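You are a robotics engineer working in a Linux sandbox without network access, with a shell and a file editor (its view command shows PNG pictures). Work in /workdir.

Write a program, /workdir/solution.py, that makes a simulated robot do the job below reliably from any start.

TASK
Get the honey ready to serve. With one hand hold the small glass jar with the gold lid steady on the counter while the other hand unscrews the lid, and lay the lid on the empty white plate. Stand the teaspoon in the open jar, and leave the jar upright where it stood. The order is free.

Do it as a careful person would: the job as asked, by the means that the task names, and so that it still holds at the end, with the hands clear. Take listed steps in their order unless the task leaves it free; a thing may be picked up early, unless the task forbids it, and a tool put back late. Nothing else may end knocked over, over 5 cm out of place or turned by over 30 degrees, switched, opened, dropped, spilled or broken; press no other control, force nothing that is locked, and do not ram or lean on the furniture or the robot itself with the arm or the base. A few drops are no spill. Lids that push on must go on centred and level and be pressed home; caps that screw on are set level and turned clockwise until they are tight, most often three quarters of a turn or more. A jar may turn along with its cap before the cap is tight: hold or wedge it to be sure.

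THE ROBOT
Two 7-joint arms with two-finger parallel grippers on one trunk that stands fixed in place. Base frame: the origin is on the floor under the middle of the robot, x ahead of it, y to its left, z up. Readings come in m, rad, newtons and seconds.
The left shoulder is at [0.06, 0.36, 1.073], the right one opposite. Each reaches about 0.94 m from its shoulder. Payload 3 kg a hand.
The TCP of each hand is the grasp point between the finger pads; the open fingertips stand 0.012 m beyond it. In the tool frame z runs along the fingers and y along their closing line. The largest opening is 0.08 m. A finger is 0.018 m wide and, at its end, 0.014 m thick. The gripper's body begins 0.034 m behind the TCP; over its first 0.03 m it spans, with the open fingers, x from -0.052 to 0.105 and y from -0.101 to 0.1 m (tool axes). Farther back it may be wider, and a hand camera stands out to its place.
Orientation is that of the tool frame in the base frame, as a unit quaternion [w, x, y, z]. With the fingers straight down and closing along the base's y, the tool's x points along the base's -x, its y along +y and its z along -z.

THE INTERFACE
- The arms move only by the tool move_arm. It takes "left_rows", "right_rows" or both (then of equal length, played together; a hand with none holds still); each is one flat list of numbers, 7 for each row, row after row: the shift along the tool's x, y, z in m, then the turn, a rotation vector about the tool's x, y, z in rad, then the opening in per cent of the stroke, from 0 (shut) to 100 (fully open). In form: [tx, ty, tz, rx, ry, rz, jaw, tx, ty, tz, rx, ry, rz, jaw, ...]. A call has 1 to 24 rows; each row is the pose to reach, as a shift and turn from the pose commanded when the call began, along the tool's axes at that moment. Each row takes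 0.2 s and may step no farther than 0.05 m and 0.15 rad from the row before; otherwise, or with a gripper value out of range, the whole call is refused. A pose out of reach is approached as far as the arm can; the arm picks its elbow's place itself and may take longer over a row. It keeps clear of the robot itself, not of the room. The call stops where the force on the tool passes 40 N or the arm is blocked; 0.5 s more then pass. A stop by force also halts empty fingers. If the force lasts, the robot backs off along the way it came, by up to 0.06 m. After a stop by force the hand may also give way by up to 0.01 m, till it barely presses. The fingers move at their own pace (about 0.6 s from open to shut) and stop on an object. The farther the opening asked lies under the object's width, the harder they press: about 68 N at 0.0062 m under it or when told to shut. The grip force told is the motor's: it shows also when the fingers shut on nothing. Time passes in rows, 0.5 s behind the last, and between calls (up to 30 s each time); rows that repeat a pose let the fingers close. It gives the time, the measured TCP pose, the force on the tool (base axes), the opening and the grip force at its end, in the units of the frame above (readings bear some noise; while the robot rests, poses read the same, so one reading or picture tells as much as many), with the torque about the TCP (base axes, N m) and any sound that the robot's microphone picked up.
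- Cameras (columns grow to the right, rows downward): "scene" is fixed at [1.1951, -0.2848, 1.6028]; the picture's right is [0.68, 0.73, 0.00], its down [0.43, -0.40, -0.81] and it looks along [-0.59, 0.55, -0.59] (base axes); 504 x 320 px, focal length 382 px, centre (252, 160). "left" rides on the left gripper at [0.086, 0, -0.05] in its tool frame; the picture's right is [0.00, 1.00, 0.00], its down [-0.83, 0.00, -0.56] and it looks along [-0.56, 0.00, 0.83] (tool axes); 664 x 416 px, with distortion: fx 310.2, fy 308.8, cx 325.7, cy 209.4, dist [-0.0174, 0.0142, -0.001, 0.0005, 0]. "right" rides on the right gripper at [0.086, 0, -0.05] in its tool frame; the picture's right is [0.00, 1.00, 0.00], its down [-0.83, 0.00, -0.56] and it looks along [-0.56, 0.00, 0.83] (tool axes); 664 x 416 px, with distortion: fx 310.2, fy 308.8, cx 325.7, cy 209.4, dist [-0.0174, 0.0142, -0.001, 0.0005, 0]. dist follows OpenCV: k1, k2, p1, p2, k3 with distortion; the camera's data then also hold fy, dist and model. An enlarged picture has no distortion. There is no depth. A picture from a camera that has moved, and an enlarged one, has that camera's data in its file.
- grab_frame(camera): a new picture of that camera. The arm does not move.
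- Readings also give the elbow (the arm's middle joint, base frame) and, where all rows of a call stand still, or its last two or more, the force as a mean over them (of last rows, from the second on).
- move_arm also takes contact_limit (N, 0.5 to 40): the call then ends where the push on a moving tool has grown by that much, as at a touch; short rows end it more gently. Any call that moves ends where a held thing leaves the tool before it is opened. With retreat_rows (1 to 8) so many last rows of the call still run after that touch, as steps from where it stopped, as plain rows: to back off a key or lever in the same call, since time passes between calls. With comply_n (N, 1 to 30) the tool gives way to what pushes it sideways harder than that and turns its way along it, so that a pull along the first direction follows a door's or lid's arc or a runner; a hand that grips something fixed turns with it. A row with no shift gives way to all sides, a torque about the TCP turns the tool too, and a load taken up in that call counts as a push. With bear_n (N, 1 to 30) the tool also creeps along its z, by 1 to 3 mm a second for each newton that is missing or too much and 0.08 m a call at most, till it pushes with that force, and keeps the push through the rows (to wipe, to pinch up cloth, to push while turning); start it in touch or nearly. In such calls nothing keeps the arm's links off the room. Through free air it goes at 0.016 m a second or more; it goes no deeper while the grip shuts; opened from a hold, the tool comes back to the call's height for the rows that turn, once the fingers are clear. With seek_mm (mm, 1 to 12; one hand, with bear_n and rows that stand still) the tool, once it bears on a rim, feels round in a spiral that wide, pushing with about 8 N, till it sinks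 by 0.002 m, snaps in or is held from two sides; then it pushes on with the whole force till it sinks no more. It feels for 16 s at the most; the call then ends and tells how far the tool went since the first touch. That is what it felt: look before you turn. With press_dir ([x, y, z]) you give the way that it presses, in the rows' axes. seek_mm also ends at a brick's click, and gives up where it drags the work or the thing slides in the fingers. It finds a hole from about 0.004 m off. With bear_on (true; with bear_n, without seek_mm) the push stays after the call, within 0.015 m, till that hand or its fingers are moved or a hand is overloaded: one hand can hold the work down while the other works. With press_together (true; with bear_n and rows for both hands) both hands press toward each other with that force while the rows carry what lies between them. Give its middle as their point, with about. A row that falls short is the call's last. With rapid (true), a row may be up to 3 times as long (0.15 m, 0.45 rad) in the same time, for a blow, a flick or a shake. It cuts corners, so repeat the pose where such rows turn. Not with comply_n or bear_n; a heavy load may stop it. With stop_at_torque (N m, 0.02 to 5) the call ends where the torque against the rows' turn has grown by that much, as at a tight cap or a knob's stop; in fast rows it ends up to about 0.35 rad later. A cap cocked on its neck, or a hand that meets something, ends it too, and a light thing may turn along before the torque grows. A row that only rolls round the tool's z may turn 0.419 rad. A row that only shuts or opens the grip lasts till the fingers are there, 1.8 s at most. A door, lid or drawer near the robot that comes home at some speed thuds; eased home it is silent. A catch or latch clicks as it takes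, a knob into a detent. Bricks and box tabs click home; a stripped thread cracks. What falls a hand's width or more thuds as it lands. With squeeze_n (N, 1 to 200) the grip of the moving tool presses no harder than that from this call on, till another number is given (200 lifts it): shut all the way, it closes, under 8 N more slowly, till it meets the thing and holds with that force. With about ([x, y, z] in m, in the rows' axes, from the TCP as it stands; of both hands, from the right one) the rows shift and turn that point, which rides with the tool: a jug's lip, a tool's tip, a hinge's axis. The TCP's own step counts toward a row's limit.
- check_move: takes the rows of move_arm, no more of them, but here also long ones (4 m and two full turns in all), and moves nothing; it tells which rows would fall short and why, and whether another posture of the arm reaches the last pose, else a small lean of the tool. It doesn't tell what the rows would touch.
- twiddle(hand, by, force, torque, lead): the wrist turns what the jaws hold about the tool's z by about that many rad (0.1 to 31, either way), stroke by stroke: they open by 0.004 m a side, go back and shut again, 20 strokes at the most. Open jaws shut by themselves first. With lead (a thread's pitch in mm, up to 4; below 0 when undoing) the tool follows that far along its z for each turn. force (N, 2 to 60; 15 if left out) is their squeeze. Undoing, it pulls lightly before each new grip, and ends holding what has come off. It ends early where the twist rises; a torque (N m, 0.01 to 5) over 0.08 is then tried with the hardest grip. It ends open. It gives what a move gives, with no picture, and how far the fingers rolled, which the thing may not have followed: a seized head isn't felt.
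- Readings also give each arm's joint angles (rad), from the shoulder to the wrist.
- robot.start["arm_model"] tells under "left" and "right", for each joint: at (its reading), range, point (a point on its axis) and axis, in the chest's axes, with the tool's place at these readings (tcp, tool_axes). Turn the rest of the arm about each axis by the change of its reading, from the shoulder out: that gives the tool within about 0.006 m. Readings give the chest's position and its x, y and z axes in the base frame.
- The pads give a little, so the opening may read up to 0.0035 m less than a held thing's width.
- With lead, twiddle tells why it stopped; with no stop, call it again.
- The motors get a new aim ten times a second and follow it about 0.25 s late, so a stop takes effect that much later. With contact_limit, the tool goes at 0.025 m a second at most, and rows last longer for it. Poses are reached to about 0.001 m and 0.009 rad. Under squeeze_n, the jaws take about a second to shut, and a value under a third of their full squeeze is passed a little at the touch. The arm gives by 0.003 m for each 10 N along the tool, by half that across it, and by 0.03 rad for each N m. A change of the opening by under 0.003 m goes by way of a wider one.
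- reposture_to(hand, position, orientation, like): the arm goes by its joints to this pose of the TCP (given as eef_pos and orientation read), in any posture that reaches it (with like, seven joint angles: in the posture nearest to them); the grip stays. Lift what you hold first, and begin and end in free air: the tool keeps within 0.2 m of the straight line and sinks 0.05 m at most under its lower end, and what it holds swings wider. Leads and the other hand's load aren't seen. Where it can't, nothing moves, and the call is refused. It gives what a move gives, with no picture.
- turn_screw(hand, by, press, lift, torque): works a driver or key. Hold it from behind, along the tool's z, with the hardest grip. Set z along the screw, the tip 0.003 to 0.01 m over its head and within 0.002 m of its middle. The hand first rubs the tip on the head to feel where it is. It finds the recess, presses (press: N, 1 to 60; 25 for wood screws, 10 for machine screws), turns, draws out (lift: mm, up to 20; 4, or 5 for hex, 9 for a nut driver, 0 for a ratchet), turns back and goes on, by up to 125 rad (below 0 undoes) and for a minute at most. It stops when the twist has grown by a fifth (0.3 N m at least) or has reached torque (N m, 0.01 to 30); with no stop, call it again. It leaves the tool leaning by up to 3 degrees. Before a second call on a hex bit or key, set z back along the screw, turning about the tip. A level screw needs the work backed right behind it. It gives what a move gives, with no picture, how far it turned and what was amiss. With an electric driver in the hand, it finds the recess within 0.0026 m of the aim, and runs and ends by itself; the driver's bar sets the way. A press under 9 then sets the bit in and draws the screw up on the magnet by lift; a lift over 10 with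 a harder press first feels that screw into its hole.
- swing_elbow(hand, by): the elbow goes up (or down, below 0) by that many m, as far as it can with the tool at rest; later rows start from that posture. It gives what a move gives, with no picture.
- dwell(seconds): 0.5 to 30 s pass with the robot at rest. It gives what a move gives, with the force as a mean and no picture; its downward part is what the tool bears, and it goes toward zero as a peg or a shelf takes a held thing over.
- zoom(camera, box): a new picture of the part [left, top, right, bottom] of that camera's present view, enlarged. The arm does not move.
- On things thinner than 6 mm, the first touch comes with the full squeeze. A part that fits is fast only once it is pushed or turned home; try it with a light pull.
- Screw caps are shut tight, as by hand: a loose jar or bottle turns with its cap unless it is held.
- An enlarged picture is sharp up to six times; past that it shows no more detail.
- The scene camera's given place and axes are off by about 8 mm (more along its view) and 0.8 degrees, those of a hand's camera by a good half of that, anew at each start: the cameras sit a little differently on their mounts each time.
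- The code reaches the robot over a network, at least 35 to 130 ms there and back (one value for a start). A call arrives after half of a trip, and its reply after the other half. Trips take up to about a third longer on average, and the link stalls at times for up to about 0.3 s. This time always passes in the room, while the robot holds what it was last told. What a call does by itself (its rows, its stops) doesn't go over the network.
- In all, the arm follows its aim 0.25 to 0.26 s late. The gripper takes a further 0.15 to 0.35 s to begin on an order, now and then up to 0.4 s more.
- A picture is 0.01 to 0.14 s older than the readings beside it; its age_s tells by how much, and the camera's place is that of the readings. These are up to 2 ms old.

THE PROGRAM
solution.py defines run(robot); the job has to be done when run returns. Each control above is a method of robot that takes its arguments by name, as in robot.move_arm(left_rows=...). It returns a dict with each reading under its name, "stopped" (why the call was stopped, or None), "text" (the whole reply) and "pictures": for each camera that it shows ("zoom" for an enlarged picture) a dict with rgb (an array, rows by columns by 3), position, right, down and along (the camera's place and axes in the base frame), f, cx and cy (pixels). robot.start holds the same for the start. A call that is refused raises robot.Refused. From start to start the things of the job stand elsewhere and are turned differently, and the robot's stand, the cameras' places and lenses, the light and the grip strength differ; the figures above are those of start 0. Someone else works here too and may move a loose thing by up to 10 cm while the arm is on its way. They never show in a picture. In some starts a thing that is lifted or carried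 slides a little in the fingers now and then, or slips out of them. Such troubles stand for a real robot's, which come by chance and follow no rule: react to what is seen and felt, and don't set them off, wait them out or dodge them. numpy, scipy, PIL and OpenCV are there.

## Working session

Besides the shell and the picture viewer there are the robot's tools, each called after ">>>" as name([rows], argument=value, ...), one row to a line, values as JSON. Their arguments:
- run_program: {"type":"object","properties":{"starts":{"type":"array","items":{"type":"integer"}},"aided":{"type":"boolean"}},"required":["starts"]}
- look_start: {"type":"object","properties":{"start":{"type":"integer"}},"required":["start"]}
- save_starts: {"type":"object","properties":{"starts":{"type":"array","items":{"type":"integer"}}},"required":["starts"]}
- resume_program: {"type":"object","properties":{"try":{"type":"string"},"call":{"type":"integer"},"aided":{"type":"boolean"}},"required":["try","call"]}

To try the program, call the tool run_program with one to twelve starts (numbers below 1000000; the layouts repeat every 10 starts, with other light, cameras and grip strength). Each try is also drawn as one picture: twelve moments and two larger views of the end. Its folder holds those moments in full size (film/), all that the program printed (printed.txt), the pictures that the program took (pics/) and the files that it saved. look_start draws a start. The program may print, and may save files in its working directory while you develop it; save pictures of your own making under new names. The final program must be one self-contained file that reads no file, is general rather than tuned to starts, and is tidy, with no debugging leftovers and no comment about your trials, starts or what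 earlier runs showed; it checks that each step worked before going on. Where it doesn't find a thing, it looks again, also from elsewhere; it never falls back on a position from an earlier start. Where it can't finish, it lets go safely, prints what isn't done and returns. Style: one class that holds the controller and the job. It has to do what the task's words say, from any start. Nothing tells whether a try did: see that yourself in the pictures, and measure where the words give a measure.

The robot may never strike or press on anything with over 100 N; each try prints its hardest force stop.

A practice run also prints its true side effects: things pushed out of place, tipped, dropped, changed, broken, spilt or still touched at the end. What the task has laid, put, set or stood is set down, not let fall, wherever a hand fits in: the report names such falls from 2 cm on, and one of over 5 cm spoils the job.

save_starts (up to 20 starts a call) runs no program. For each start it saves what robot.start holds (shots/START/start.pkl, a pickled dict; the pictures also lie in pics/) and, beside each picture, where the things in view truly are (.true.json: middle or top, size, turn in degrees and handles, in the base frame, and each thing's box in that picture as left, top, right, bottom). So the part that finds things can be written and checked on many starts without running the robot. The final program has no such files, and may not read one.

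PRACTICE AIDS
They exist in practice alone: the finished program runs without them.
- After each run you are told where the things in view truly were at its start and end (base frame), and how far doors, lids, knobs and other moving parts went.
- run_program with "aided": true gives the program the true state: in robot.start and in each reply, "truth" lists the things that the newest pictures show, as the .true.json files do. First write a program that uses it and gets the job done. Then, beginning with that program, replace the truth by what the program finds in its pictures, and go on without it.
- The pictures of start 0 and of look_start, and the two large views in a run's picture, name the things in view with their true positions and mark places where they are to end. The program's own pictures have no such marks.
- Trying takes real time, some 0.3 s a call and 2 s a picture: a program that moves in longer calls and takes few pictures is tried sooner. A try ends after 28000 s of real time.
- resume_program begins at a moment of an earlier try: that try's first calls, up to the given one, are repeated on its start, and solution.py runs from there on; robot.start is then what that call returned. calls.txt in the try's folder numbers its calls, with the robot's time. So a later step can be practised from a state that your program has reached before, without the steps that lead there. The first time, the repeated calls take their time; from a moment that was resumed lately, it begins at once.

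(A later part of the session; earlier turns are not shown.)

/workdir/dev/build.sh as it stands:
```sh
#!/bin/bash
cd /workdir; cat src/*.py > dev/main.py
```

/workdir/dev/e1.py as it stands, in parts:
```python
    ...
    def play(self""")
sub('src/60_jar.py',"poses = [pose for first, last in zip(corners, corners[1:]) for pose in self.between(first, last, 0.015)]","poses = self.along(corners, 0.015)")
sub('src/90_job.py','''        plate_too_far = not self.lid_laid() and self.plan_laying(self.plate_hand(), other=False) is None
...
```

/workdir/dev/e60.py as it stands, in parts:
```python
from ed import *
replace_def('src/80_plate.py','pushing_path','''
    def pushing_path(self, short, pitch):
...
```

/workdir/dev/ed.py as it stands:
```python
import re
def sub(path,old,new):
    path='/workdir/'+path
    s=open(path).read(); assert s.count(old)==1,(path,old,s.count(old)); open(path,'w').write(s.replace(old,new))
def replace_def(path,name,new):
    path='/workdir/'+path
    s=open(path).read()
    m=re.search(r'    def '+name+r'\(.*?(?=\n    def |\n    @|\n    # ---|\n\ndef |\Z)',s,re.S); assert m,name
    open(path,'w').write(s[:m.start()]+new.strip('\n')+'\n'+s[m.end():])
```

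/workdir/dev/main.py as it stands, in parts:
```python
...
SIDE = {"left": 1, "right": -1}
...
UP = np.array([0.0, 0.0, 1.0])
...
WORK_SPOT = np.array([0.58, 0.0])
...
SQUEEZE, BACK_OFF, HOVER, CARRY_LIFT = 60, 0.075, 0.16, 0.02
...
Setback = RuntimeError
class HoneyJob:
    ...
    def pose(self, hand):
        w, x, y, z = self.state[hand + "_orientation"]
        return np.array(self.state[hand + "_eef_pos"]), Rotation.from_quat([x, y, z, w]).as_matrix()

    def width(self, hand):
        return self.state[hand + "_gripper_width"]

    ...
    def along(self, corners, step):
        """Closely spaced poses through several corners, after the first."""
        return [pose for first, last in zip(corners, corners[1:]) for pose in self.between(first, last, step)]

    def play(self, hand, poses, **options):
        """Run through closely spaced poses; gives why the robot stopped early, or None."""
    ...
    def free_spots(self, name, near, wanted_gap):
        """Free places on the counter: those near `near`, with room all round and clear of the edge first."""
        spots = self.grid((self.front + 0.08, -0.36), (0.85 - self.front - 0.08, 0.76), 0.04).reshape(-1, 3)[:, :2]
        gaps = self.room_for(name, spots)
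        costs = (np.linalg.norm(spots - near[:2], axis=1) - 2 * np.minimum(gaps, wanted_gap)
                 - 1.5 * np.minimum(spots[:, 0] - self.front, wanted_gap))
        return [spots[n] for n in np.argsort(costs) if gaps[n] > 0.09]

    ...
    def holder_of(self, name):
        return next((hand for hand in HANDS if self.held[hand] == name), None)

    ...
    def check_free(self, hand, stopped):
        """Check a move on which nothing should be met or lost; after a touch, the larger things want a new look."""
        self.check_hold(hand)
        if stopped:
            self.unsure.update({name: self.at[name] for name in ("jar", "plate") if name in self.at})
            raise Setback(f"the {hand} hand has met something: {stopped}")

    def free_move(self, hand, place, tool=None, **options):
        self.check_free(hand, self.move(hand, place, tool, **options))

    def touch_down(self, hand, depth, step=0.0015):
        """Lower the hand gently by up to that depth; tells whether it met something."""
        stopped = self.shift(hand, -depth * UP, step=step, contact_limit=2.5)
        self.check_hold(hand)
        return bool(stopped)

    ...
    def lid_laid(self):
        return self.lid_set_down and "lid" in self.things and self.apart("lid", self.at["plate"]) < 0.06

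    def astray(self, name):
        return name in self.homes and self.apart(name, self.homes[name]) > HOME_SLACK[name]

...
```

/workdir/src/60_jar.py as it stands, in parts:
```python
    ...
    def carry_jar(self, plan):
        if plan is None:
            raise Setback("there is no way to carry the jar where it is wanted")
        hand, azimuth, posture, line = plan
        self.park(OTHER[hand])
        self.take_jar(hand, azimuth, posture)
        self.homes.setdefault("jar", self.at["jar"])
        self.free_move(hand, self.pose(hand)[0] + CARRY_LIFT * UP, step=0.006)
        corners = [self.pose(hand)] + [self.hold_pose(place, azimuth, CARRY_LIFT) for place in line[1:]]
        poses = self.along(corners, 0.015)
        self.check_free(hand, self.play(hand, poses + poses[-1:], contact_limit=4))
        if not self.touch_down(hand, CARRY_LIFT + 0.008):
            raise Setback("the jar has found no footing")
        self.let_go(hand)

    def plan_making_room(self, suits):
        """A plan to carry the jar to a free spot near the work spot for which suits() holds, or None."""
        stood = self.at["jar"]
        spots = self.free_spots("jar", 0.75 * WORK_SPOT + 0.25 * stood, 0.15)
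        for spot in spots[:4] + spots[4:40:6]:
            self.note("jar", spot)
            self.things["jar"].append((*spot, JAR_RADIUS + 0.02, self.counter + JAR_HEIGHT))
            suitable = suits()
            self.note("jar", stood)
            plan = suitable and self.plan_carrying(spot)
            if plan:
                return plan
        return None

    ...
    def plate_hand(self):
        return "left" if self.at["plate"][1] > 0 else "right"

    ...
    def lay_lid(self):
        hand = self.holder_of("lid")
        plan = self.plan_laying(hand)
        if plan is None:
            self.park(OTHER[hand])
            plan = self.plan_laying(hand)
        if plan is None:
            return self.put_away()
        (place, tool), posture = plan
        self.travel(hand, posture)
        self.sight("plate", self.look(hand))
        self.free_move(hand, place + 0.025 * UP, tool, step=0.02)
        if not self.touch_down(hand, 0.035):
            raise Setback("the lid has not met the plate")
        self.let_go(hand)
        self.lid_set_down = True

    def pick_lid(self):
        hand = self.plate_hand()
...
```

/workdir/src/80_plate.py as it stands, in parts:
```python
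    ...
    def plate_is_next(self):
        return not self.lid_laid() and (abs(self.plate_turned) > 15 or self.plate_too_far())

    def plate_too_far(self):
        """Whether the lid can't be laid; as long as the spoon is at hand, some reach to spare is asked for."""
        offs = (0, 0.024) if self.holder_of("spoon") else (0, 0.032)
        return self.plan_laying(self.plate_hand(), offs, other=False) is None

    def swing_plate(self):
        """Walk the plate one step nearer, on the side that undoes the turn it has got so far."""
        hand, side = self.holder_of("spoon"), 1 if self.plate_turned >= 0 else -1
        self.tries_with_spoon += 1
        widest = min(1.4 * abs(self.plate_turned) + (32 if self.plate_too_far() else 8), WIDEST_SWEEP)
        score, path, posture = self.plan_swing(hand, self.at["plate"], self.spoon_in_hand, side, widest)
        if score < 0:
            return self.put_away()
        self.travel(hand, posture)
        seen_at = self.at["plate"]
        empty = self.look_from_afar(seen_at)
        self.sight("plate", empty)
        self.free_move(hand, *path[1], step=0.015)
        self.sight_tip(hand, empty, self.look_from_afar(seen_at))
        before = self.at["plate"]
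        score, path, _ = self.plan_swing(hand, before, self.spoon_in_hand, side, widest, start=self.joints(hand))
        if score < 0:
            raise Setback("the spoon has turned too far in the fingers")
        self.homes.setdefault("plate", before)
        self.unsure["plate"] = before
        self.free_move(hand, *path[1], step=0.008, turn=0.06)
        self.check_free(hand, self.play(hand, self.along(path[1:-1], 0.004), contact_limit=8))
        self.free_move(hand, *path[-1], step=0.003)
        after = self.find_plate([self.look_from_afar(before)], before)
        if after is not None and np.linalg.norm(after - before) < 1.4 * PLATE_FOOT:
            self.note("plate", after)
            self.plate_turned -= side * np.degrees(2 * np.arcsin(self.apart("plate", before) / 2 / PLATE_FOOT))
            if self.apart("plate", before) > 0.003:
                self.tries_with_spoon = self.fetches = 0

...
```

```bash
cd /workdir/dev; cat > t64.py <<'EOF'
import re,glob
for f in sorted(glob.glob('../runs/05[56]_start*/log.txt')):
    L=open(f).read().split('\n'); yaw=111; shape=None; tip=None; print(f)
    for i,l in enumerate(L):
        m=re.search(r'plan_swing (\S+) \[(.*?)\] turned (\S+)',l)
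        if m: shape=m.group(2); turned=m.group(3)
        m=re.search(r'found \((\S+), .*true centre \((\S+), (\S+)\) y (\S+)',l)
        if m: tip=m.groups()
        if "'contact_limit': 8" in l and 'move_arm left' in l and shape and any('plan_swing' in x for x in L[i-4:i]):
            F=re.search(r'F \[(.*?)\]',l).group(1); tilt=0; new=yaw
            for x in L[i+1:i+7]:
                if '==' in x: break
                m=re.search(r'TRUTH side plate \[.*\] (\S+) (\S+)',x)
                if m: new=float(m.group(1)); tilt=max(tilt,int(m.group(2)))
            z=[re.search(r'teaspoon \[(.*)\] (\S+) (\S+)',x) for x in L[i+1:i+4]]; z=[a.groups() for a in z if a][:1]
            print('  shape',shape,'was',turned,'turn %+.0f'%(new-yaw),'tilt',tilt,'F',F,'tip',tip,z); yaw=new
EOF
python t64.py
```

```text
../runs/055_start62/log.txt
../runs/055_start72/log.txt
  shape 38. 25. 32. was 0 turn -26 tilt 0 F -0.2, -0.9, 5.0 tip ('41.5', '36.8', '0.0481', '-0.0006') [('1.02  0.242 0.974', '17.0', '76')]
  shape 38. 15. 38. was -28 turn +27 tilt 3 F 1.1, 1.5, 4.3 tip ('44.3', '36.3', '0.0489', '0.0023') [('0.984 0.13  0.979', '7.0', '94')]
  shape 64. 35. 32. was 1 turn -38 tilt 0 F -1.9, -1.8, 4.1 tip ('45.0', '37.6', '0.0477', '0.0018') [('1.016 0.246 0.973', '24.0', '74')]
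  shape 50. 15. 38. was -35 turn +19 tilt 0 F -0.1, 0.4, 2.3 tip ('44.8', '37.8', '0.0482', '0.0021') [('0.951 0.137 0.979', '11.0', '92')]
  shape 38. 25. 38. was -18 turn +21 tilt 2 F 0.2, 0.7, 4.1 tip ('48.5', '41.4', '0.0476', '0.0015') [('0.933 0.148 0.979', '21.0', '88')]
  shape 80. 35. 38. was 2 turn -52 tilt 0 F -1.3, -1.5, 3.6 tip ('51.1', '43.4', '0.0464', '0.0011') [('0.983 0.264 0.978', '29.0', '69')]
  shape 64. 15. 38. was -46 turn +21 tilt 0 F 0.6, 1.5, 1.6 tip ('43.4', '36.1', '0.0465', '-0.0001') [('0.905 0.156 0.979', '16.0', '88')]
  shape 64. 15. 38. was -25 turn +44 tilt 1 F -1.4, 0.3, 4.8 tip ('43.4', '35.4', '0.0445', '-0.0013') [('0.893 0.164 0.981', '9.0', '97')]
  shape 41. 35. 38. was 16 turn -29 tilt 2 F -0.3, -1.4, 4.2 tip ('44.2', '35.7', '0.0437', '0.0005') [('0.863 0.289 0.979', '27.0', '75')]
../runs/055_start82/log.txt
  shape 38. 25. 32. was 0 turn -16 tilt 0 F -0.9, -1.0, 2.5 tip ('41.5', '34.9', '0.0471', '0.0001') [('1.019 0.24  0.972', '14.0', '76')]
  shape 26. 15. 38. was -16 turn +18 tilt 1 F 0.3, 0.5, 3.7 tip ('41.4', '32.3', '0.0473', '0.0012') [('0.985 0.143 0.98 ', '7.0', '91')]
  shape 50. 25. 32. was 2 turn -25 tilt 0 F -1.9, -2.1, 3.6 tip ('41.3', '33.5', '0.0447', '0.0004') [('1.01  0.25  0.974', '16.0', '74')]
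  shape 50. 15. 38. was -23 turn +37 tilt 5 F 0.2, 1.4, 3.7 tip ('43.2', '33.8', '0.0447', '0.0017') [('0.974 0.126 0.979', '5.0', '96')]
  shape 80. 35. 32. was 14 turn -18 tilt 0 F 0.4, -1.1, 1.5 tip ('43.0', '32.6', '0.0409', '0.0') [('0.999 0.247 0.972', '26.0', '74')]
  shape 26. 25. 38. was -3 turn +20 tilt 1 F -0.7, 0.0, 2.8 tip ('50.6', '26.9', '0.0317', '0.0005') [('0.915 0.141 0.988', '8.0', '94')]
  shape 80. 35. 38. was 16 turn -4 tilt 0 F -0.5, 0.4, -0.4 tip ('46.3', '27.5', '0.0316', '0.0004') [('0.973 0.249 0.98 ', '24.0', '75')]
  shape 80. 35. 38. was 13 turn +0 tilt 0 F 0.2, -0.2, -0.2 tip ('49.0', '20.7', '0.0251', '0.0002') [('0.968 0.246 0.986', '20.0', '78')]
  shape 80. 35. 38. was 10 turn -23 tilt 0 F -0.6, -1.2, 1.3 tip ('42.4', '32.6', '0.038', '-0.0') [('0.975 0.254 0.979', '26.0', '74')]
  shape 38. 15. 38. was -12 turn +31 tilt 2 F 0.2, 1.3, 3.9 tip ('46.3', '35.5', '0.0458', '-0.0012') [('0.905 0.151 0.98 ', '4.0', '96')]
  shape 80. 15. 38. was 20 turn -49 tilt 0 F -1.3, -0.8, 4.9 tip ('45.0', '36.8', '0.0454', '0.0014') [('0.942 0.281 0.978', '6.0', '74')]
  shape 35. 15. 38. was -26 turn +25 tilt 2 F -0.4, 1.2, 3.6 tip ('46.8', '37.3', '0.0454', '0.0007') [('0.85  0.165 0.981', '6.0', '93')]
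../runs/055_start92/log.txt
  shape 38. 25. 32. was 0 turn -5 tilt 0 F -1.2, -1.5, 3.3 tip ('42.4', '37.5', '0.0486', '-0.0006') [('1.022 0.241 0.972', '14.0', '78')]
  shape 38. 15. 38. was -3 turn +2 tilt 0 F -0.2, 0.6, 2.7 tip ('40.4', '34.8', '0.0493', '0.0015') [('1.001 0.146 0.978', '21.0', '84')]
  shape 38. 15. 38. was -3 turn +27 tilt 5 F 0.1, 0.3, 3.7 tip ('43.4', '35.9', '0.046', '-0.0006') [('0.998 0.139 0.98 ', '8.0', '93')]
  shape 50. 35. 32. was 25 turn -39 tilt 5 F -0.4, -2.3, 3.8 tip ('45.2', '36.4', '0.0459', '0.001') [('1.014 0.253 0.972', '25.0', '74')]
  shape 26. 25. 38. was -12 turn +20 tilt 4 F 0.0, 0.3, 4.6 tip ('48.8', '36.8', '0.0451', '0.001') [('0.952 0.143 0.979', '12.0', '92')]
  shape 80. 35. 32. was 7 turn -28 tilt 0 F -0.8, -1.2, 3.0 tip ('45.6', '37.2', '0.0458', '0.0007') [('1.009 0.25  0.973', '25.0', '74')]
  shape 38. 25. 38. was -19 turn +27 tilt 4 F 0.0, 0.9, 3.9 tip ('47.3', '37.4', '0.0447', '0.0007') [('0.929 0.141 0.98 ', '15.0', '93')]
  shape 80. 35. 38. was 11 turn -52 tilt 0 F -0.6, -1.0, 3.3 tip ('47.0', '38.1', '0.0447', '0.0003') [('0.975 0.263 0.979', '27.0', '73')]
  shape 26. 25. 38. was -34 turn +18 tilt 3 F 1.0, 0.5, 3.1 tip ('50.5', '39.8', '0.044', '0.0008') [('0.868 0.167 0.981', '13.0', '91')]
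  shape 26. 25. 38. was -15 turn +17 tilt 4 F 0.4, 0.1, 2.6 tip ('50.1', '40.4', '0.044', '0.0004') [('0.86  0.178 0.981', '15.0', '90')]
../runs/056_start112/log.txt
  shape 32. 25. 32. was 0 turn -18 tilt 0 F -0.4, -0.8, 2.3 tip ('41.5', '32.9', '0.0445', '-0.0002') [('1.013 0.238 0.974', '15.0', '77')]
  shape 36. 15. 42. was -19 turn +23 tilt 7 F -1.3, 0.9, 5.3 tip ('36.7', '38.1', '0.048', '0.0002') [('0.994 0.139 0.981', '12.0', '90')]
  shape 35. 25. 35. was 2 turn -29 tilt 10 F -0.8, -0.2, 3.9 tip ('38.7', '36.8', '0.048', '-0.0001') [('0.998 0.25  0.974', '18.0', '105')]
  shape 48. 15. 42. was -25 turn +35 tilt 2 F -0.4, 1.8, 4.9 tip ('37.8', '38.0', '0.0479', '0.0001') [('0.975 0.134 0.982', '11.0', '87')]
  shape 44. 25. 42. was 9 turn -32 tilt 12 F -1.4, -2.0, 4.3 tip ('38.8', '37.7', '0.0485', '-0.0') [('0.971 0.259 0.979', '19.0', '105')]
  shape 60. 15. 42. was -20 turn +39 tilt 6 F -0.9, 1.6, 5.8 tip ('37.9', '36.8', '0.0481', '0.0003') [('0.945 0.134 0.981', '10.0', '85')]
  shape 56. 35. 42. was 17 turn -39 tilt 12 F -1.4, -1.2, 3.5 tip ('37.0', '37.6', '0.0483', '0.0004') [('0.941 0.265 0.979', '31.0', '108')]
../runs/056_start62/log.txt
  shape 32. 25. 32. was 0 turn -24 tilt 7 F -0.1, -0.6, 4.6 tip ('38.6', '36.7', '0.0451', '0.0004') [('1.009 0.244 0.975', '18.0', '105')]
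  shape 48. 15. 42. was -23 turn +37 tilt 6 F -0.5, 2.0, 3.5 tip ('41.5', '37.4', '0.0453', '0.0001') [('0.994 0.126 0.983', '5.0', '84')]
  shape 52. 35. 35. was 14 turn -37 tilt 4 F -1.6, -1.1, 5.4 tip ('39.5', '36.5', '0.0454', '-0.0001') [('0.997 0.25  0.978', '27.0', '106')]
  shape 60. 15. 42. was -21 turn +50 tilt 6 F -1.8, 0.7, 4.3 tip ('38.6', '36.3', '0.0451', '0.0005') [('0.958 0.131 0.983', '9.0', '84')]
  shape 60. 35. 42. was 29 turn -41 tilt 10 F -0.9, -0.5, 4.9 tip ('39.6', '37.3', '0.0456', '0.0003') [('0.95  0.266 0.981', '28.0', '106')]
  shape 35. 15. 42. was -9 turn +27 tilt 7 F 0.3, 1.0, 4.2 tip ('39.6', '37.1', '0.0452', '0.0002') [('0.876 0.156 0.982', '8.0', '87')]
  shape 59. 25. 42. was 19 turn -40 tilt 7 F -2.1, -1.8, 5.2 tip ('39.6', '37.2', '0.0457', '0.0001') [('0.907 0.279 0.982', '18.0', '105')]
  shape 25. 15. 42. was -17 turn +17 tilt 7 F 0.8, 0.3, 2.5 tip ('38.6', '36.6', '0.0452', '0.0007') [('0.83  0.173 0.982', '10.0', '89')]
../runs/056_start72/log.txt
  shape 32. 25. 32. was 0 turn -18 tilt 0 F 0.7, -0.1, 3.0 tip ('41.5', '37.0', '0.0489', '-0.0008') [('1.014 0.238 0.973', '15.0', '77')]
  shape 43. 15. 42. was -16 turn +9 tilt 0 F 0.3, 0.4, 2.8 tip ('41.4', '34.7', '0.0487', '0.0023') [('0.998 0.131 0.982', '16.0', '88')]
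  shape 42. 15. 42. was -7 turn +18 tilt 0 F -1.2, 0.5, 4.4 tip ('49.0', '41.2', '0.0473', '0.0013') [('0.992 0.138 0.982', '14.0', '87')]
  shape 50. 35. 35. was 13 turn -38 tilt 3 F -0.7, -1.4, 3.1 tip ('53.5', '46.6', '0.0459', '0.001') [('1.01  0.249 0.976', '28.0', '70')]
  shape 60. 15. 42. was -24 turn +22 tilt 0 F 0.5, 0.1, 3.5 tip ('56.9', '48.1', '0.0456', '0.0011') [('0.97  0.131 0.983', '14.0', '89')]
  shape 29. 25. 42. was -3 turn +19 tilt 6 F 0.0, 0.7, 2.9 tip ('65.0', '54.5', '0.0432', '0.0004') [('0.935 0.15  0.982', '14.0', '89')]
  shape 54. 35. 38. was 16 turn -41 tilt 6 F 0.4, -0.3, 4.1 tip ('63.2', '54.5', '0.0434', '0.0005') [('0.965 0.265 0.978', '28.0', '70')]
  shape 37. 35. 42. was -24 turn +22 tilt 5 F -0.1, 1.2, 3.4 tip ('66.4', '55.8', '0.0428', '-0.0001') [('0.904 0.141 0.983', '26.0', '87')]
  shape 36. 15. 42. was -3 turn +12 tilt 0 F 0.2, 0.3, 4.6 tip ('44.3', '35.9', '0.0473', '0.0001') [('0.891 0.17  0.982', '14.0', '87')]
  shape 45. 25. 42. was 9 turn -32 tilt 2 F -0.5, -1.4, 4.7 tip ('49.0', '42.4', '0.0457', '0.0001') [('0.908 0.279 0.982', '17.0', '72')]
  shape 60. 15. 42. was -22 turn +41 tilt 0 F -1.3, 0.8, 5.0 tip ('52.5', '42.1', '0.045', '0.0006') [('0.882 0.151 0.984', '7.0', '94')]
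  shape 30. 35. 42. was 16 turn -23 tilt 0 F -0.2, -2.1, 3.9 tip ('52.0', '44.6', '0.0445', '0.0007') [('0.85  0.269 0.983', '27.0', '72')]
../runs/056_start82/log.txt
  shape 32. 25. 32. was 0 turn -27 tilt 0 F -0.3, -2.0, 3.5 tip ('42.4', '34.8', '0.0454', '-0.0002') [('1.012 0.237 0.974', '17.0', '73')]
  shape 48. 15. 42. was -28 turn +34 tilt 1 F -0.1, 1.1, 2.5 tip ('47.1', '32.6', '0.04', '-0.0001') [('0.99  0.117 0.987', '3.0', '96')]
  shape 39. 35. 38. was 5 turn -3 tilt 0 F -0.4, -0.7, 2.1 tip ('46.8', '33.3', '0.0396', '0.0005') [('0.984 0.236 0.979', '21.0', '77')]
  shape 34. 35. 42. was 2 turn +0 tilt 0 F 0.0, -0.7, 3.0 tip ('46.6', '33.2', '0.04', '0.0015') [('0.98  0.231 0.981', '18.0', '80')]
```

```bash
cd /workdir/dev; cat > e61.py <<'EOF'
from ed import *
sub('src/60_jar.py','''        stood = self.at["jar"]
        spots = self.free_spots("jar", 0.75 * WORK_SPOT + 0.25 * stood, 0.15)
''','''        stood = self.at["jar"]
        off_plates_way = (0, -0.2 * SIDE[self.plate_hand()] * (self.plate_is_next() or self.astray("plate")))
        spots = self.free_spots("jar", 0.75 * WORK_SPOT + 0.25 * stood + off_plates_way, 0.15)
''')
sub('src/60_jar.py','''        self.free_move(hand, self.pose(hand)[0] + CARRY_LIFT * UP, step=0.006)
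''','''        self.free_move(hand, self.pose(hand)[0] + CARRY_LIFT * UP, step=0.006)
        if self.width(hand) < self.grip_width[hand] - 0.004:
            raise Setback("the jar has slid down in the fingers")
''')
sub('src/80_plate.py','''        return not self.lid_laid() and (abs(self.plate_turned) > 15 or self.plate_too_far())
''','''        most_turn = 18 if self.holder_of("spoon") else 24
        return not self.lid_laid() and (abs(self.plate_turned) > most_turn or self.plate_too_far())
''')
sub('src/80_plate.py','''        self.check_free(hand, self.play(hand, self.along(path[1:-1], 0.004), contact_limit=8))
''','''        if not self.touch_down(hand, 0.035):
            raise Setback("the spoon has not met the plate")
        sink = self.pose(hand)[0] - path[2][0] - 0.004 * UP
        arc = [self.pose(hand)] + [(place + sink, tool) for place, tool in path[2:-1]]
        self.check_free(hand, self.play(hand, self.along(arc, 0.004), contact_limit=6))
''')
sub('src/80_plate.py','(32 if self.plate_too_far() else 8)','(28 if self.plate_too_far() else 5)')
EOF
python e61.py; sh build.sh; sed -i 's/s.n>900/s.n>700/' harness.py
```

```text
(no output)
```

>>> run_program(starts=[82,112,122], aided=true)

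```text
start 82: the program ran to its end; ended at 1146 s after 701 calls; force stops 0; side effects: honey jar was pushed out of place; side plate was pushed out of place; teaspoon is still touched; picture: runs/057_start82/film.png
truly, at the start (base frame, m): honey jar middle [0.844, 0.137, 0.973], turned -74.0 degrees; side plate middle [1.112, 0.196, 0.935], turned 111.0 degrees; teaspoon middle [0.677, -0.071, 0.932], turned -54.0 degrees; honey jar top [0.844, 0.137, 0.929], turned -74.0 degrees; lid middle [0.844, 0.137, 1.017], turned -74.0 degrees
truly, at the end (base frame, m): honey jar middle [0.609, -0.241, 0.973], turned -75.0 degrees; side plate middle [1.037, 0.203, 0.935], turned 121.0 degrees; teaspoon middle [0.825, 0.264, 1.015], turned 9.0 degrees; middle unit top drawer middle [0.795, 0.207, 0.77], slid to 0.0 (shut 0.0, open 0.48); lid middle [0.609, -0.241, 1.017], turned -75.0 degrees
truly, parts that move: middle unit top drawer slides from 0 (shut) to 480 (open) mm: 0 at the start, 0 to 0 on the way, 0 at the end; middle unit second drawer slides from 0 (shut) to 480 (open) mm: 0 at the start, 0 to 0 on the way, 0 at the end
Setback: the spoon has not met the plate
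Setback: the left hand has met something: stopped in row 3 (left hand): the force on the tool changed by as much as was asked; the commanded pose now lies on the row's line, as far along as the tool got
Setback: the spoon has slipped out of the left hand
Setback: the spoon has turned too far in the fingers
Setback: the spoon has slipped out of the left hand
Setback: the spoon has turned too far in the fingers
Setback: the spoon has slipped out of the left hand
Setback: the spoon has slipped out of the left hand
Setback: the spoon has turned too far in the fingers
Setback: the spoon has slipped out of the left hand
Setback: the spoon has slipped out of the left hand
Setback: the spoon has turned too far in the fingers
Setback: the spoon has slipped out of the left hand
Setback: the spoon has slipped out of the left hand
Setback: the spoon has slipped out of the left hand
Setback: the spoon has turned too far in the fingers
Setback: the spoon has slipped out of the left hand
FAIL 701 TimeoutError('dev time limit')
calls 701 cpu 102 TRUE lid-plate 0.617 h 0.092 tilt 0 | spoon-jar 0.549 h 0.090 | jar tilt 0

start 112: the program ran to its end; ended at 1191 s after 701 calls; force stops 0; side effects: teaspoon is still touched; picture: runs/057_start112/film.png
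truly, at the start (base frame, m): honey jar middle [0.844, 0.137, 0.973], turned -74.0 degrees; side plate middle [1.112, 0.196, 0.935], turned 111.0 degrees; teaspoon middle [0.677, -0.071, 0.932], turned -54.0 degrees; honey jar top [0.844, 0.137, 0.929], turned -74.0 degrees; lid middle [0.844, 0.137, 1.017], turned -74.0 degrees
truly, at the end (base frame, m): honey jar middle [0.838, 0.054, 0.973], turned -84.0 degrees; side plate middle [1.076, 0.201, 0.935], turned 123.0 degrees; teaspoon middle [0.852, 0.242, 1.018], turned 14.0 degrees; honey jar top [0.838, 0.054, 0.929], turned -84.0 degrees; lid middle [0.838, 0.054, 1.017], turned -84.0 degrees; middle unit top drawer middle [0.795, 0.207, 0.77], slid to 0.0 (shut 0.0, open 0.48)
truly, parts that move: middle unit top drawer slides from 0 (shut) to 480 (open) mm: 0 at the start, 0 to 0 on the way, 0 at the end; middle unit second drawer slides from 0 (shut) to 480 (open) mm: 0 at the start, 0 to 0 on the way, 0 at the end
Setback: the right hand has met something: stopped in row 2 (right hand): the force on the tool changed by as much as was asked; the commanded pose now lies on the row's line, as far along as the tool got
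Setback: the right hand has met something: stopped in row 7 (right hand): the force on the tool changed by as much as was asked; the commanded pose now lies on the row's line, as far along as the tool got
Setback: the spoon has slipped out of the left hand
Setback: the spoon has slipped out of the left hand
Setback: the spoon has slipped out of the left hand
Setback: the spoon has slipped out of the left hand
Setback: the spoon has slipped out of the left hand
Setback: the spoon has slipped out of the left hand
Setback: the spoon has slipped out of the left hand
Setback: the spoon has slipped out of the left hand
Setback: the fingers have not found the spoon's handle
Setback: the spoon has turned too far in the fingers
Setback: the spoon has slipped out of the left hand
FAIL 701 TimeoutError('dev time limit')
calls 701 cpu 111 TRUE lid-plate 0.280 h 0.092 tilt 0 | spoon-jar 0.189 h 0.093 | jar tilt 0

start 122: the program ran to its end; ended at 236 s after 104 calls; force stops 0; side effects: none; picture: runs/057_start122/film.png
truly, at the start (base frame, m): honey jar middle [0.844, 0.137, 0.973], turned -74.0 degrees; side plate middle [1.112, 0.196, 0.935], turned 111.0 degrees; teaspoon middle [0.677, -0.071, 0.932], turned -54.0 degrees; honey jar top [0.844, 0.137, 0.929], turned -74.0 degrees; lid middle [0.844, 0.137, 1.017], turned -74.0 degrees
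truly, at the end (base frame, m): honey jar middle [0.842, 0.143, 0.973], turned -71.0 degrees; side plate middle [1.112, 0.196, 0.935], turned 111.0 degrees; teaspoon middle [0.947, 0.137, 0.932], turned -132.0 degrees; honey jar top [0.842, 0.143, 0.929], turned -71.0 degrees
Setback: the spoon has slipped out of the left hand
Setback: the spoon is out of reach
Setback: the spoon is out of reach
Setback: the spoon is out of reach
Setback: the spoon is out of reach
Not done: unscrewing the lid; laying the lid on the plate; standing the spoon in the jar; a last look at it all.
calls 104 cpu 45 TRUE lid-plate 0.275 h 0.092 tilt 0 | spoon-jar 0.105 h 0.007 | jar tilt 0
```

```bash
cd /workdir; grep -n "==\|SETBACK\|plan_swing\|TRUTH side\|held_tip\|TRUTH honey\|contact_limit': 6" runs/057_start82/log.txt | cut -c1-170 | grep -v "recover\|locate" | head -130
```

```text
1:[0 0s]    TRUTH honey jar [0.844 0.137 0.973] -74.0 0
2:[0 0s]    TRUTH side plate [1.112 0.196 0.935] 111.0 0
5:[0 0s] == survey [] 
6:[9 4s] == tour [] 
23:[38 42s] == fetch_spoon [] 
24:[38 42s] == carry_jar [] 
25:[38 42s] == take_jar ['right', np.int64(60)] 
35:[49 85s]    TRUTH honey jar [0.844 0.137 0.994] -74.0 0
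38:[50 98s]    TRUTH honey jar [ 0.769 -0.154  0.994] -74.0 0
41:[51 106s]    TRUTH honey jar [ 0.61  -0.241  0.994] -74.0 0
44:[52 110s]    TRUTH honey jar [ 0.609 -0.241  0.973] -75.0 0
53:[59 120s] == fetch_spoon [] 
54:[59 120s] == pick_spoon ['left', (44, True, 0)] 
67:[71 146s] == swing_plate [] 
68:[71 146s]     plan_swing 2.24 [28. 25. 32.] turned 0
80:[82 160s]     held_tip expected (40.5, 0.1142) found (43.4, 0.114) true centre (36.6, 0.0481) y -0.0006 score 0.57
81:[82 160s]     plan_swing 2.49 [28. 35. 32.] turned 0
86:[85 167s] move_arm left {'contact_limit': 6} p [0.9736 0.2198 1.0019] F [0.0, -1.2, 1.8] T [-0.01, -0.19, -0.06] w 0.0072 clr [ 0.088 -0.011] 
87:[85 167s]    TRUTH side plate [1.109 0.194 0.935] 106.0 0
92:[89 171s] == swing_plate [] 
93:[89 171s]     plan_swing 2.56 [33. 15. 38.] turned -3
103:[99 180s]     held_tip expected (43.4, 0.114) found (43.2, 0.114) true centre (36.5, 0.0457) y -0.0001 score 0.71
104:[99 180s]     plan_swing 2.71 [33. 15. 38.] turned -3
109:[102 186s] move_arm left {'contact_limit': 6} p [0.9569 0.1447 1.011 ] F [-0.2, -0.2, 1.9] T [0.02, -0.09, 0.03] w 0.0069 clr [ 0.076 -0.009] 
110:[102 186s]    TRUTH side plate [1.107 0.197 0.935] 112.0 0
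115:[106 189s] == swing_plate [] 
116:[106 189s]     plan_swing 2.77 [33. 25. 32.] turned 3
126:[116 199s]     held_tip expected (43.2, 0.114) found (45.0, 0.1139) true centre (36.6, 0.0459) y 0.0009 score 0.67
127:[116 199s]     plan_swing 2.76 [33. 35. 32.] turned 3
132:[119 207s] move_arm left {'contact_limit': 6} p [0.9719 0.2259 1.0028] F [-0.6, -1.2, 2.9] T [-0.02, -0.17, -0.09] w 0.0069 clr [ 0.076 -0.011] 
133:[119 207s]    TRUTH side plate [1.097 0.189 0.935] 95.0 0
138:[123 210s] == swing_plate [] 
139:[123 210s]     plan_swing 2.72 [45. 15. 38.] turned -12
149:[133 221s]     held_tip expected (45.0, 0.1139) found (48.7, 0.1136) true centre (33.2, 0.0374) y 0.0004 score 0.65
150:[133 221s]     plan_swing 2.54 [45. 25. 42.] turned -12
155:[136 228s] move_arm left {'contact_limit': 6} p [0.9597 0.1208 1.0132] F [0.4, 0.8, 1.3] T [0.01, -0.09, 0.05] w 0.0062 clr [ 0.063 -0.013] 
156:[136 228s]    TRUTH side plate [1.094 0.192 0.935] 100.0 0
161:[140 232s] == swing_plate [] 
162:[140 232s]     plan_swing 2.76 [40. 25. 42.] turned -9
175:[151 242s]     held_tip expected (48.7, 0.1136) found (51.2, 0.1133) true centre (32.1, 0.034) y -0.0004 score 0.67
176:[151 242s]     plan_swing 2.8 [40. 25. 42.] turned -9
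181:[154 249s] move_arm left {'contact_limit': 6} p [0.9541 0.1278 1.0107] F [-0.3, 0.3, 2.5] T [0.04, -0.18, 0.06] w 0.0064 clr [ 0.061 -0.015] 
182:[154 249s]    TRUTH side plate [1.079 0.207 0.936] 128.0 1
187:[158 253s] == swing_plate [] 
188:[158 253s]     plan_swing 2.82 [55. 35. 32.] turned 19
196:[167 261s]     held_tip expected (51.2, 0.1133) found (48.9, 0.1135) true centre (29.0, 0.0309) y 0.0006 score 0.47
197:[167 261s]     plan_swing 2.87 [55. 35. 32.] turned 19
202:[170 269s] move_arm left {'contact_limit': 6} p [0.9645 0.2431 0.9986] F [-0.1, -0.6, 0.2] T [-0.02, -0.02, 0.02] w 0.0058 clr [ 0.074 -0.015] 
203:[170 269s]    TRUTH side plate [1.075 0.203 0.935] 121.0 0
208:[174 272s] == swing_plate [] 
209:[174 272s]     plan_swing 2.82 [44. 35. 38.] turned 11
217:[183 281s]     held_tip expected (48.9, 0.1135) found (49.5, 0.1135) true centre (26.6, 0.027) y 0.0001 score 0.53
218:[183 281s]     plan_swing 2.87 [44. 35. 38.] turned 11
223:[186 289s] move_arm left {'contact_limit': 6} p [0.9589 0.2395 1.0021] F [0.8, 0.4, 0.3] T [0.02, 0.01, -0.02] w 0.0061 clr [ 0.09  -0.016] 
224:[186 289s]    TRUTH side plate [1.073 0.199 0.935] 115.0 0
229:[190 293s] == swing_plate [] 
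230:[190 293s]     plan_swing 2.82 [34. 35. 38.] turned 4
240:[200 302s]     held_tip expected (49.5, 0.1135) found (50.1, 0.1134) true centre (22.7, 0.024) y 0.0001 score 0.48
241:[200 302s]     plan_swing 2.88 [34. 35. 42.] turned 4
246:[203 310s] move_arm left {'contact_limit': 6} p [0.949  0.2328 1.0041] F [0.3, -0.1, 1.8] T [-0.03, -0.1, -0.04] w 0.0057 clr [ 0.099 -0.016] 
247:[203 310s]    TRUTH side plate [1.07  0.195 0.935] 110.0 0
252:[207 314s] == swing_plate [] 
253:[207 314s]     plan_swing 2.8 [29. 25. 42.] turned -1
263:[217 324s]     held_tip expected (50.1, 0.1134) found (54.5, 0.1131) true centre (21.3, 0.0235) y 0.0002 score 0.63
264:[217 324s]     plan_swing 2.89 [29. 25. 42.] turned -1
269:[220 332s] move_arm left {'contact_limit': 6} p [0.9222 0.1393 1.0024] F [-0.2, 0.4, 2.9] T [0.04, -0.22, 0.04] w 0.0057 clr [ 0.053 -0.016] 
270:[220 332s]    TRUTH side plate [1.062 0.208 0.935] 129.0 0
275:[224 336s] == swing_plate [] 
276:[224 336s]     plan_swing 2.88 [51. 35. 38.] turned 17
282:[232 343s]     held_tip expected (54.5, 0.1131) found (53.0, 0.1132) true centre (11.6, 0.0195) y -0.0008 score 0.40
283:[232 343s]     plan_swing 2.88 [51. 35. 38.] turned 17
287:[235 352s] move_arm left {'contact_limit': 6} p [0.9526 0.2438 0.9987] F [-0.1, 0.7, -0.1] T [0.03, -0.03, 0.0] w 0.0053 clr [ 0.087 -0.016] 
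288:[235 352s]    TRUTH side plate [1.058 0.202 0.935] 120.0 0
293:[239 356s] == swing_plate [] 
294:[239 356s]     plan_swing 2.84 [39. 25. 42.] turned 8
304:[249 365s]     held_tip expected (53.0, 0.1132) found (55.4, 0.113) true centre (1.7, 0.0171) y -0.0005 score 0.45
305:[249 365s]     plan_swing 2.86 [39. 25. 38.] turned 8
310:[252 373s] move_arm left {'contact_limit': 6} p [0.932  0.2482 0.997 ] F [0.5, 0.0, 1.2] T [-0.03, 0.0, -0.04] w 0.0047 clr [ 0.081 -0.016] 
311:[252 373s]    TRUTH side plate [1.055 0.194 0.935] 110.0 0
316:[256 377s] == swing_plate [] 
317:[256 377s]     plan_swing 2.82 [31. 15. 42.] turned -2
327:[266 386s]     held_tip expected (55.4, 0.113) found (62.6, 0.1123) true centre (1.4, 0.0159) y 0.0005 score 0.42
328:[266 386s]     plan_swing 2.87 [31. 35. 42.] turned -2
334:[269 394s] SETBACK swing_plate the spoon has not met the plate
340:[273 398s] == swing_plate [] 
341:[273 398s]     plan_swing 2.89 [31. 35. 42.] turned -2
351:[283 407s]     held_tip expected (62.6, 0.1123) found (67.7, 0.1118) true centre (-13.8, 0.0136) y 0.0003 score 0.54
352:[283 407s]     plan_swing 2.47 [31. 35. 42.] turned -2
357:[286 414s] move_arm left {'contact_limit': 6} p [0.9014 0.146  0.9983] F [-0.2, 0.3, 1.0] T [0.0, 0.05, -0.03] w 0.0048 clr [ 0.031 -0.016] ['stopped in row 3 (left h
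358:[286 414s] SETBACK swing_plate the left hand has met something: stopped in row 3 (left hand): the force on the tool changed by as much as was asked; the commanded pos
367:[293 422s] == put_away [] 
388:[307 450s] == fetch_spoon [] 
389:[307 450s] == pick_spoon ['left', (44, True, 0)] 
401:[317 472s] == swing_plate [] 
402:[317 472s]     plan_swing 2.65 [31. 25. 42.] turned -2
407:[319 476s] SETBACK swing_plate the spoon has slipped out of the left hand
418:[327 489s] == fetch_spoon [] 
419:[327 489s] == pick_spoon ['left', (44, True, -30)] 
443:[349 533s] == fetch_spoon [] 
444:[349 533s] == pick_spoon ['left', (44, True, -30)] 
462:[364 567s] == fetch_spoon [] 
463:[364 567s] == pick_spoon ['left', (44, True, 0)] 
474:[374 588s] == swing_plate [] 
475:[374 588s]     plan_swing 2.67 [31. 25. 42.] turned -2
486:[384 598s]     held_tip expected (40.5, 0.1142) found (81.4, 0.1104) true centre (35.5, 0.0468) y -0.0006 score 0.84
487:[384 598s]     plan_swing -1.0 [31. 15. 32.] turned -2
488:[384 598s] SETBACK swing_plate the spoon has turned too far in the fingers
492:[385 600s] == swing_plate [] 
493:[385 600s]     plan_swing -1.0 [31. 15. 32.] turned -2
494:[385 600s] == put_away [] 
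501:[388 605s] SETBACK put_away the spoon has slipped out of the left hand
502:[388 605s] SETBACK swing_plate the spoon has slipped out of the left hand
509:[393 612s] == fetch_spoon [] 
510:[393 612s] == pick_spoon ['left', (44, True, 0)] 
523:[405 639s] == swing_plate [] 
524:[405 639s]     plan_swing 2.71 [31. 35. 42.] turned -2
536:[416 650s]     held_tip expected (40.5, 0.1142) found (74.5, 0.1111) true centre (36.5, 0.0443) y -0.0022 score 0.69
537:[416 650s]     plan_swing -1.0 [31. 15. 32.] turned -2
538:[416 650s] SETBACK swing_plate the spoon has turned too far in the fingers
542:[417 652s] == swing_plate [] 
543:[417 652s]     plan_swing -1.0 [31. 15. 32.] turned -2
544:[417 652s] == put_away [] 
547:[418 654s] SETBACK put_away the spoon has slipped out of the left hand
548:[418 654s] SETBACK swing_plate the spoon has slipped out of the left hand
558:[425 664s] == fetch_spoon [] 
559:[425 664s] == pick_spoon ['left', (44, True, 0)] 
570:[435 688s] SETBACK pick_spoon the spoon has slipped out of the left hand
571:[435 688s] SETBACK fetch_spoon the spoon has slipped out of the left hand
580:[442 697s] == fetch_spoon [] 
581:[442 697s] == pick_spoon ['left', (44, True, 0)] 
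```

```bash
cd /workdir; sed -n 22,90p runs/057_start122/log.txt | cut -c1-200
```

```text
[38 42s]     find_spoon 12 -> [  0.676  -0.07  307.   ] score 2.62 err mm [-1.  1.]
[38 42s] == fetch_spoon [] 
[38 42s] == carry_jar [] 
[38 42s] == take_jar ['right', np.int64(60)] 
[39 66s] reposture_to right {} p [0.5926 0.0102 1.1798] F [-0.4, -0.4, -1.0] T [0.01, 0.01, 0.0] w 0.0801 clr [0.233 0.233] 
[40 69s] reposture_to right {} p [0.7024 0.0585 1.1357] F [-0.2, 0.2, -0.3] T [0.04, -0.01, 0.02] w 0.0801 clr [0.207 0.137] 
[41 71s] reposture_to right {} p [0.8064 0.0681 1.0845] F [0.4, -0.4, -0.5] T [0.01, -0.07, -0.01] w 0.0801 clr [0.125 0.072] 
[43 72s]     find_lid 1 -> [0.8436 0.1364] score [0.93 0.65] err mm [-0.4 -0.6]
[44 74s] move_arm right {} p [0.8048 0.0682 0.9961] F [-0.8, -0.4, -0.8] T [-0.01, -0.02, 0.01] w 0.0801 clr [0.039 0.026] 
[46 75s]     find_lid 1 -> [0.844  0.1368] score [0.8  0.58] err mm [ 0.  -0.2]
[47 79s] move_arm right {'contact_limit': 5} p [0.8414 0.1338 0.9834] F [0.0, 0.6, 0.2] T [0.01, 0.02, 0.01] w 0.0801 clr [0.032 0.001] 
[48 81s] move_arm right {'squeeze_n': 60} p [0.8414 0.1336 0.9834] F [-1.0, -0.1, -0.5] T [-0.01, -0.02, -0.04] w 0.0674 clr [ 0.032 -0.012] 
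[49 83s] move_arm right {} p [0.8413 0.1342 1.0033] F [-0.9, -1.0, -2.0] T [-0.02, 0.01, 0.02] w 0.0674 clr [ 0.052 -0.012] 
[49 83s]    TRUTH honey jar [0.843 0.138 0.993] -74.0 0
[49 83s]    TRUTH lid [0.843 0.138 1.038] -74.0 0
[50 95s] move_arm right {'contact_limit': 4} p [ 0.8211 -0.1439  1.0051] F [-0.8, 0.2, -2.2] T [-0.05, 0.0, 0.0] w 0.0672 clr [0.055 0.037] 
[50 95s]    TRUTH honey jar [ 0.823 -0.14   0.995] -74.0 0
[50 95s]    TRUTH lid [ 0.823 -0.14   1.039] -74.0 0
[51 103s] move_arm right {'contact_limit': 4} p [ 0.6784 -0.2434  1.0048] F [0.2, -0.4, -1.6] T [-0.02, 0.01, 0.04] w 0.0672 clr [0.054 0.035] 
[51 103s]    TRUTH honey jar [ 0.68  -0.24   0.994] -74.0 0
[51 103s]    TRUTH lid [ 0.68  -0.24   1.039] -74.0 0
[52 107s] move_arm right {'contact_limit': 2.5} p [ 0.6791 -0.244   0.9835] F [0.7, 0.5, 0.1] T [0.08, 0.03, 0.0] w 0.0672 clr [0.032 0.013] ['stopped in row 16 (right hand): the force on the tool cha
[52 107s]    TRUTH honey jar [ 0.681 -0.24   0.973] -74.0 0
[52 107s]    TRUTH lid [ 0.681 -0.24   1.018] -74.0 0
[53 108s] move_arm right {'squeeze_n': 200} p [ 0.6791 -0.2439  0.9836] F [-0.6, -0.5, 0.0] T [0.01, 0.0, -0.01] w 0.0797 clr [0.032 0.014] 
[54 110s] move_arm right {} p [ 0.642  -0.3094  0.9929] F [0.0, 0.1, -1.0] T [-0.02, -0.02, 0.03] w 0.0797 clr [0.042 0.023] 
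[55 113s] move_arm right {} p [ 0.6415 -0.308   1.0847] F [-1.0, 0.2, -0.3] T [0.0, 0.0, -0.01] w 0.0797 clr [0.076 0.115] 
[55 113s] == locate [] ['jar']
[56 114s] reposture_to right {} p [ 0.6537 -0.2696  1.1135] F [-0.6, 0.5, 1.2] T [-0.01, 0.0, -0.05] w 0.0797 clr [0.18  0.167] 
[57 116s] reposture_to right {} p [ 0.6794 -0.2879  1.1552] F [0.6, 0.2, -0.4] T [-0.03, 0.0, 0.02] w 0.0797 clr [0.225 0.219] 
[59 117s]     find_lid 1 -> [ 0.6811 -0.2404] score [0.9 0.7] err mm [ 0.1 -0.4]
[59 117s] == fetch_spoon [] 
[59 117s] == pick_spoon ['left', (44, True, 0)] 
[60 120s] reposture_to right {} p [ 0.5552 -0.3523  1.227 ] F [-0.6, -0.6, -0.1] T [-0.05, 0.0, 0.0] w 0.0797 clr [0.242 0.219] 
[61 121s] reposture_to right {} p [ 0.4201 -0.4205  1.2644] F [0.4, 0.4, -0.1] T [-0.01, 0.02, 0.04] w 0.0797 clr [0.233 0.284] 
[62 123s] reposture_to left {} p [0.5966 0.1512 1.2143] F [0.1, -0.9, -0.9] T [0.04, -0.03, 0.02] w 0.0798 clr [0.241 0.252] 
[63 125s] reposture_to left {} p [ 0.626  -0.0039  1.0571] F [-0.5, 0.0, -0.2] T [0.01, -0.02, 0.0] w 0.0798 clr [0.179 0.114] 
[65 126s]     find_spoon 1 -> [  0.674  -0.068 306.   ] score 3.26 err mm [-3.  3.]
[66 129s] move_arm left {} p [ 0.6486 -0.0334  0.9971] F [-0.3, 0.3, -0.2] T [0.02, -0.02, 0.0] w 0.0298 clr [0.131 0.048] 
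[67 132s] move_arm left {'contact_limit': 4} p [ 0.6483 -0.0322  0.9478] F [-0.5, 0.2, -0.6] T [-0.03, 0.0, -0.01] w 0.0298 clr [0.081 0.002] 
[68 137s] move_arm left {'contact_limit': 2.5} p [ 0.6484 -0.0316  0.94  ] F [0.4, -0.9, 0.3] T [-0.03, 0.01, -0.02] w 0.0298 clr [ 0.074 -0.001] ['stopped in row 18 (left hand): the force on the tool
[69 140s] move_arm left {'squeeze_n': 6} p [ 0.648  -0.0319  0.94  ] F [-0.1, 0.0, 0.3] T [-0.02, 0.02, -0.07] w 0.008 clr [ 0.074 -0.01 ] 
[69 140s]    TRUTH teaspoon [ 0.677 -0.071  0.932] -54.0 2
[70 142s] move_arm left {'squeeze_n': 60} p [ 0.6482 -0.0317  0.94  ] F [-0.7, -1.2, 0.1] T [-0.03, -0.01, -0.01] w 0.0079 clr [ 0.074 -0.01 ] 
[71 143s] move_arm left {'squeeze_n': 60} p [ 0.6481 -0.0318  0.94  ] F [0.0, 0.0, -0.3] T [0.01, 0.05, -0.01] w 0.0072 clr [ 0.074 -0.01 ] 
[72 145s] move_arm left {} p [ 0.6481 -0.0326  1.    ] F [-0.1, -0.5, 0.3] T [0.0, 0.01, 0.02] w 0.0072 clr [0.134 0.05 ] 
[72 145s]    TRUTH teaspoon [ 0.677 -0.072  0.992] -54.0 1
[72 145s] == swing_plate [] 
[72 145s]     plan_swing 2.34 [28. 25. 32.] turned 0
[73 148s] reposture_to left {} p [0.7516 0.0492 1.0596] F [-0.1, 0.3, -0.2] T [0.02, 0.0, -0.01] w 0.0072 clr [0.177 0.074] 
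[73 148s]    TRUTH teaspoon [0.757 0.006 1.036] -91.0 60
[74 150s] reposture_to left {} p [0.8337 0.1624 1.1468] F [0.4, -1.1, 0.9] T [-0.06, 0.05, 0.01] w 0.0 clr [0.201 0.112] 
[74 150s]    TRUTH teaspoon [0.947 0.137 0.932] -132.0 13
[74 150s] SETBACK swing_plate the spoon has slipped out of the left hand
[74 150s] == recover [] 
[75 152s] move_arm left {'squeeze_n': 200} p [0.8336 0.1622 1.1467] F [0.0, -0.4, 0.3] T [-0.01, 0.0, 0.03] w 0.0179 clr [0.201 0.158] 
[76 154s] move_arm left {'squeeze_n': 200} p [0.8336 0.1622 1.1467] F [0.4, 0.1, 0.0] T [0.01, 0.01, -0.03] w 0.0798 clr [0.201 0.158] 
[76 154s] == locate [] ['spoon']
[77 156s] reposture_to left {} p [0.8173 0.1271 1.1449] F [0.0, 0.2, 0.4] T [0.01, 0.02, 0.02] w 0.0798 clr [0.204 0.178] 
[78 159s] reposture_to left {} p [0.8002 0.1492 1.1556] F [0.7, 0.2, 0.1] T [-0.01, -0.03, 0.0] w 0.0798 clr [0.209 0.22 ] 
[80 160s]     find_spoon 1 -> [  0.9476   0.1392 229.    ] score 2.97 err mm [0.6 2.2]
[80 160s] == fetch_spoon [] 
[80 160s] SETBACK fetch_spoon the spoon is out of reach
[80 160s] == recover [] 
[80 160s] == fetch_spoon [] 
[80 160s] SETBACK fetch_spoon the spoon is out of reach
[80 160s] == recover [] 
[80 160s] == fetch_spoon [] 
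[80 160s] SETBACK fetch_spoon the spoon is out of reach
```

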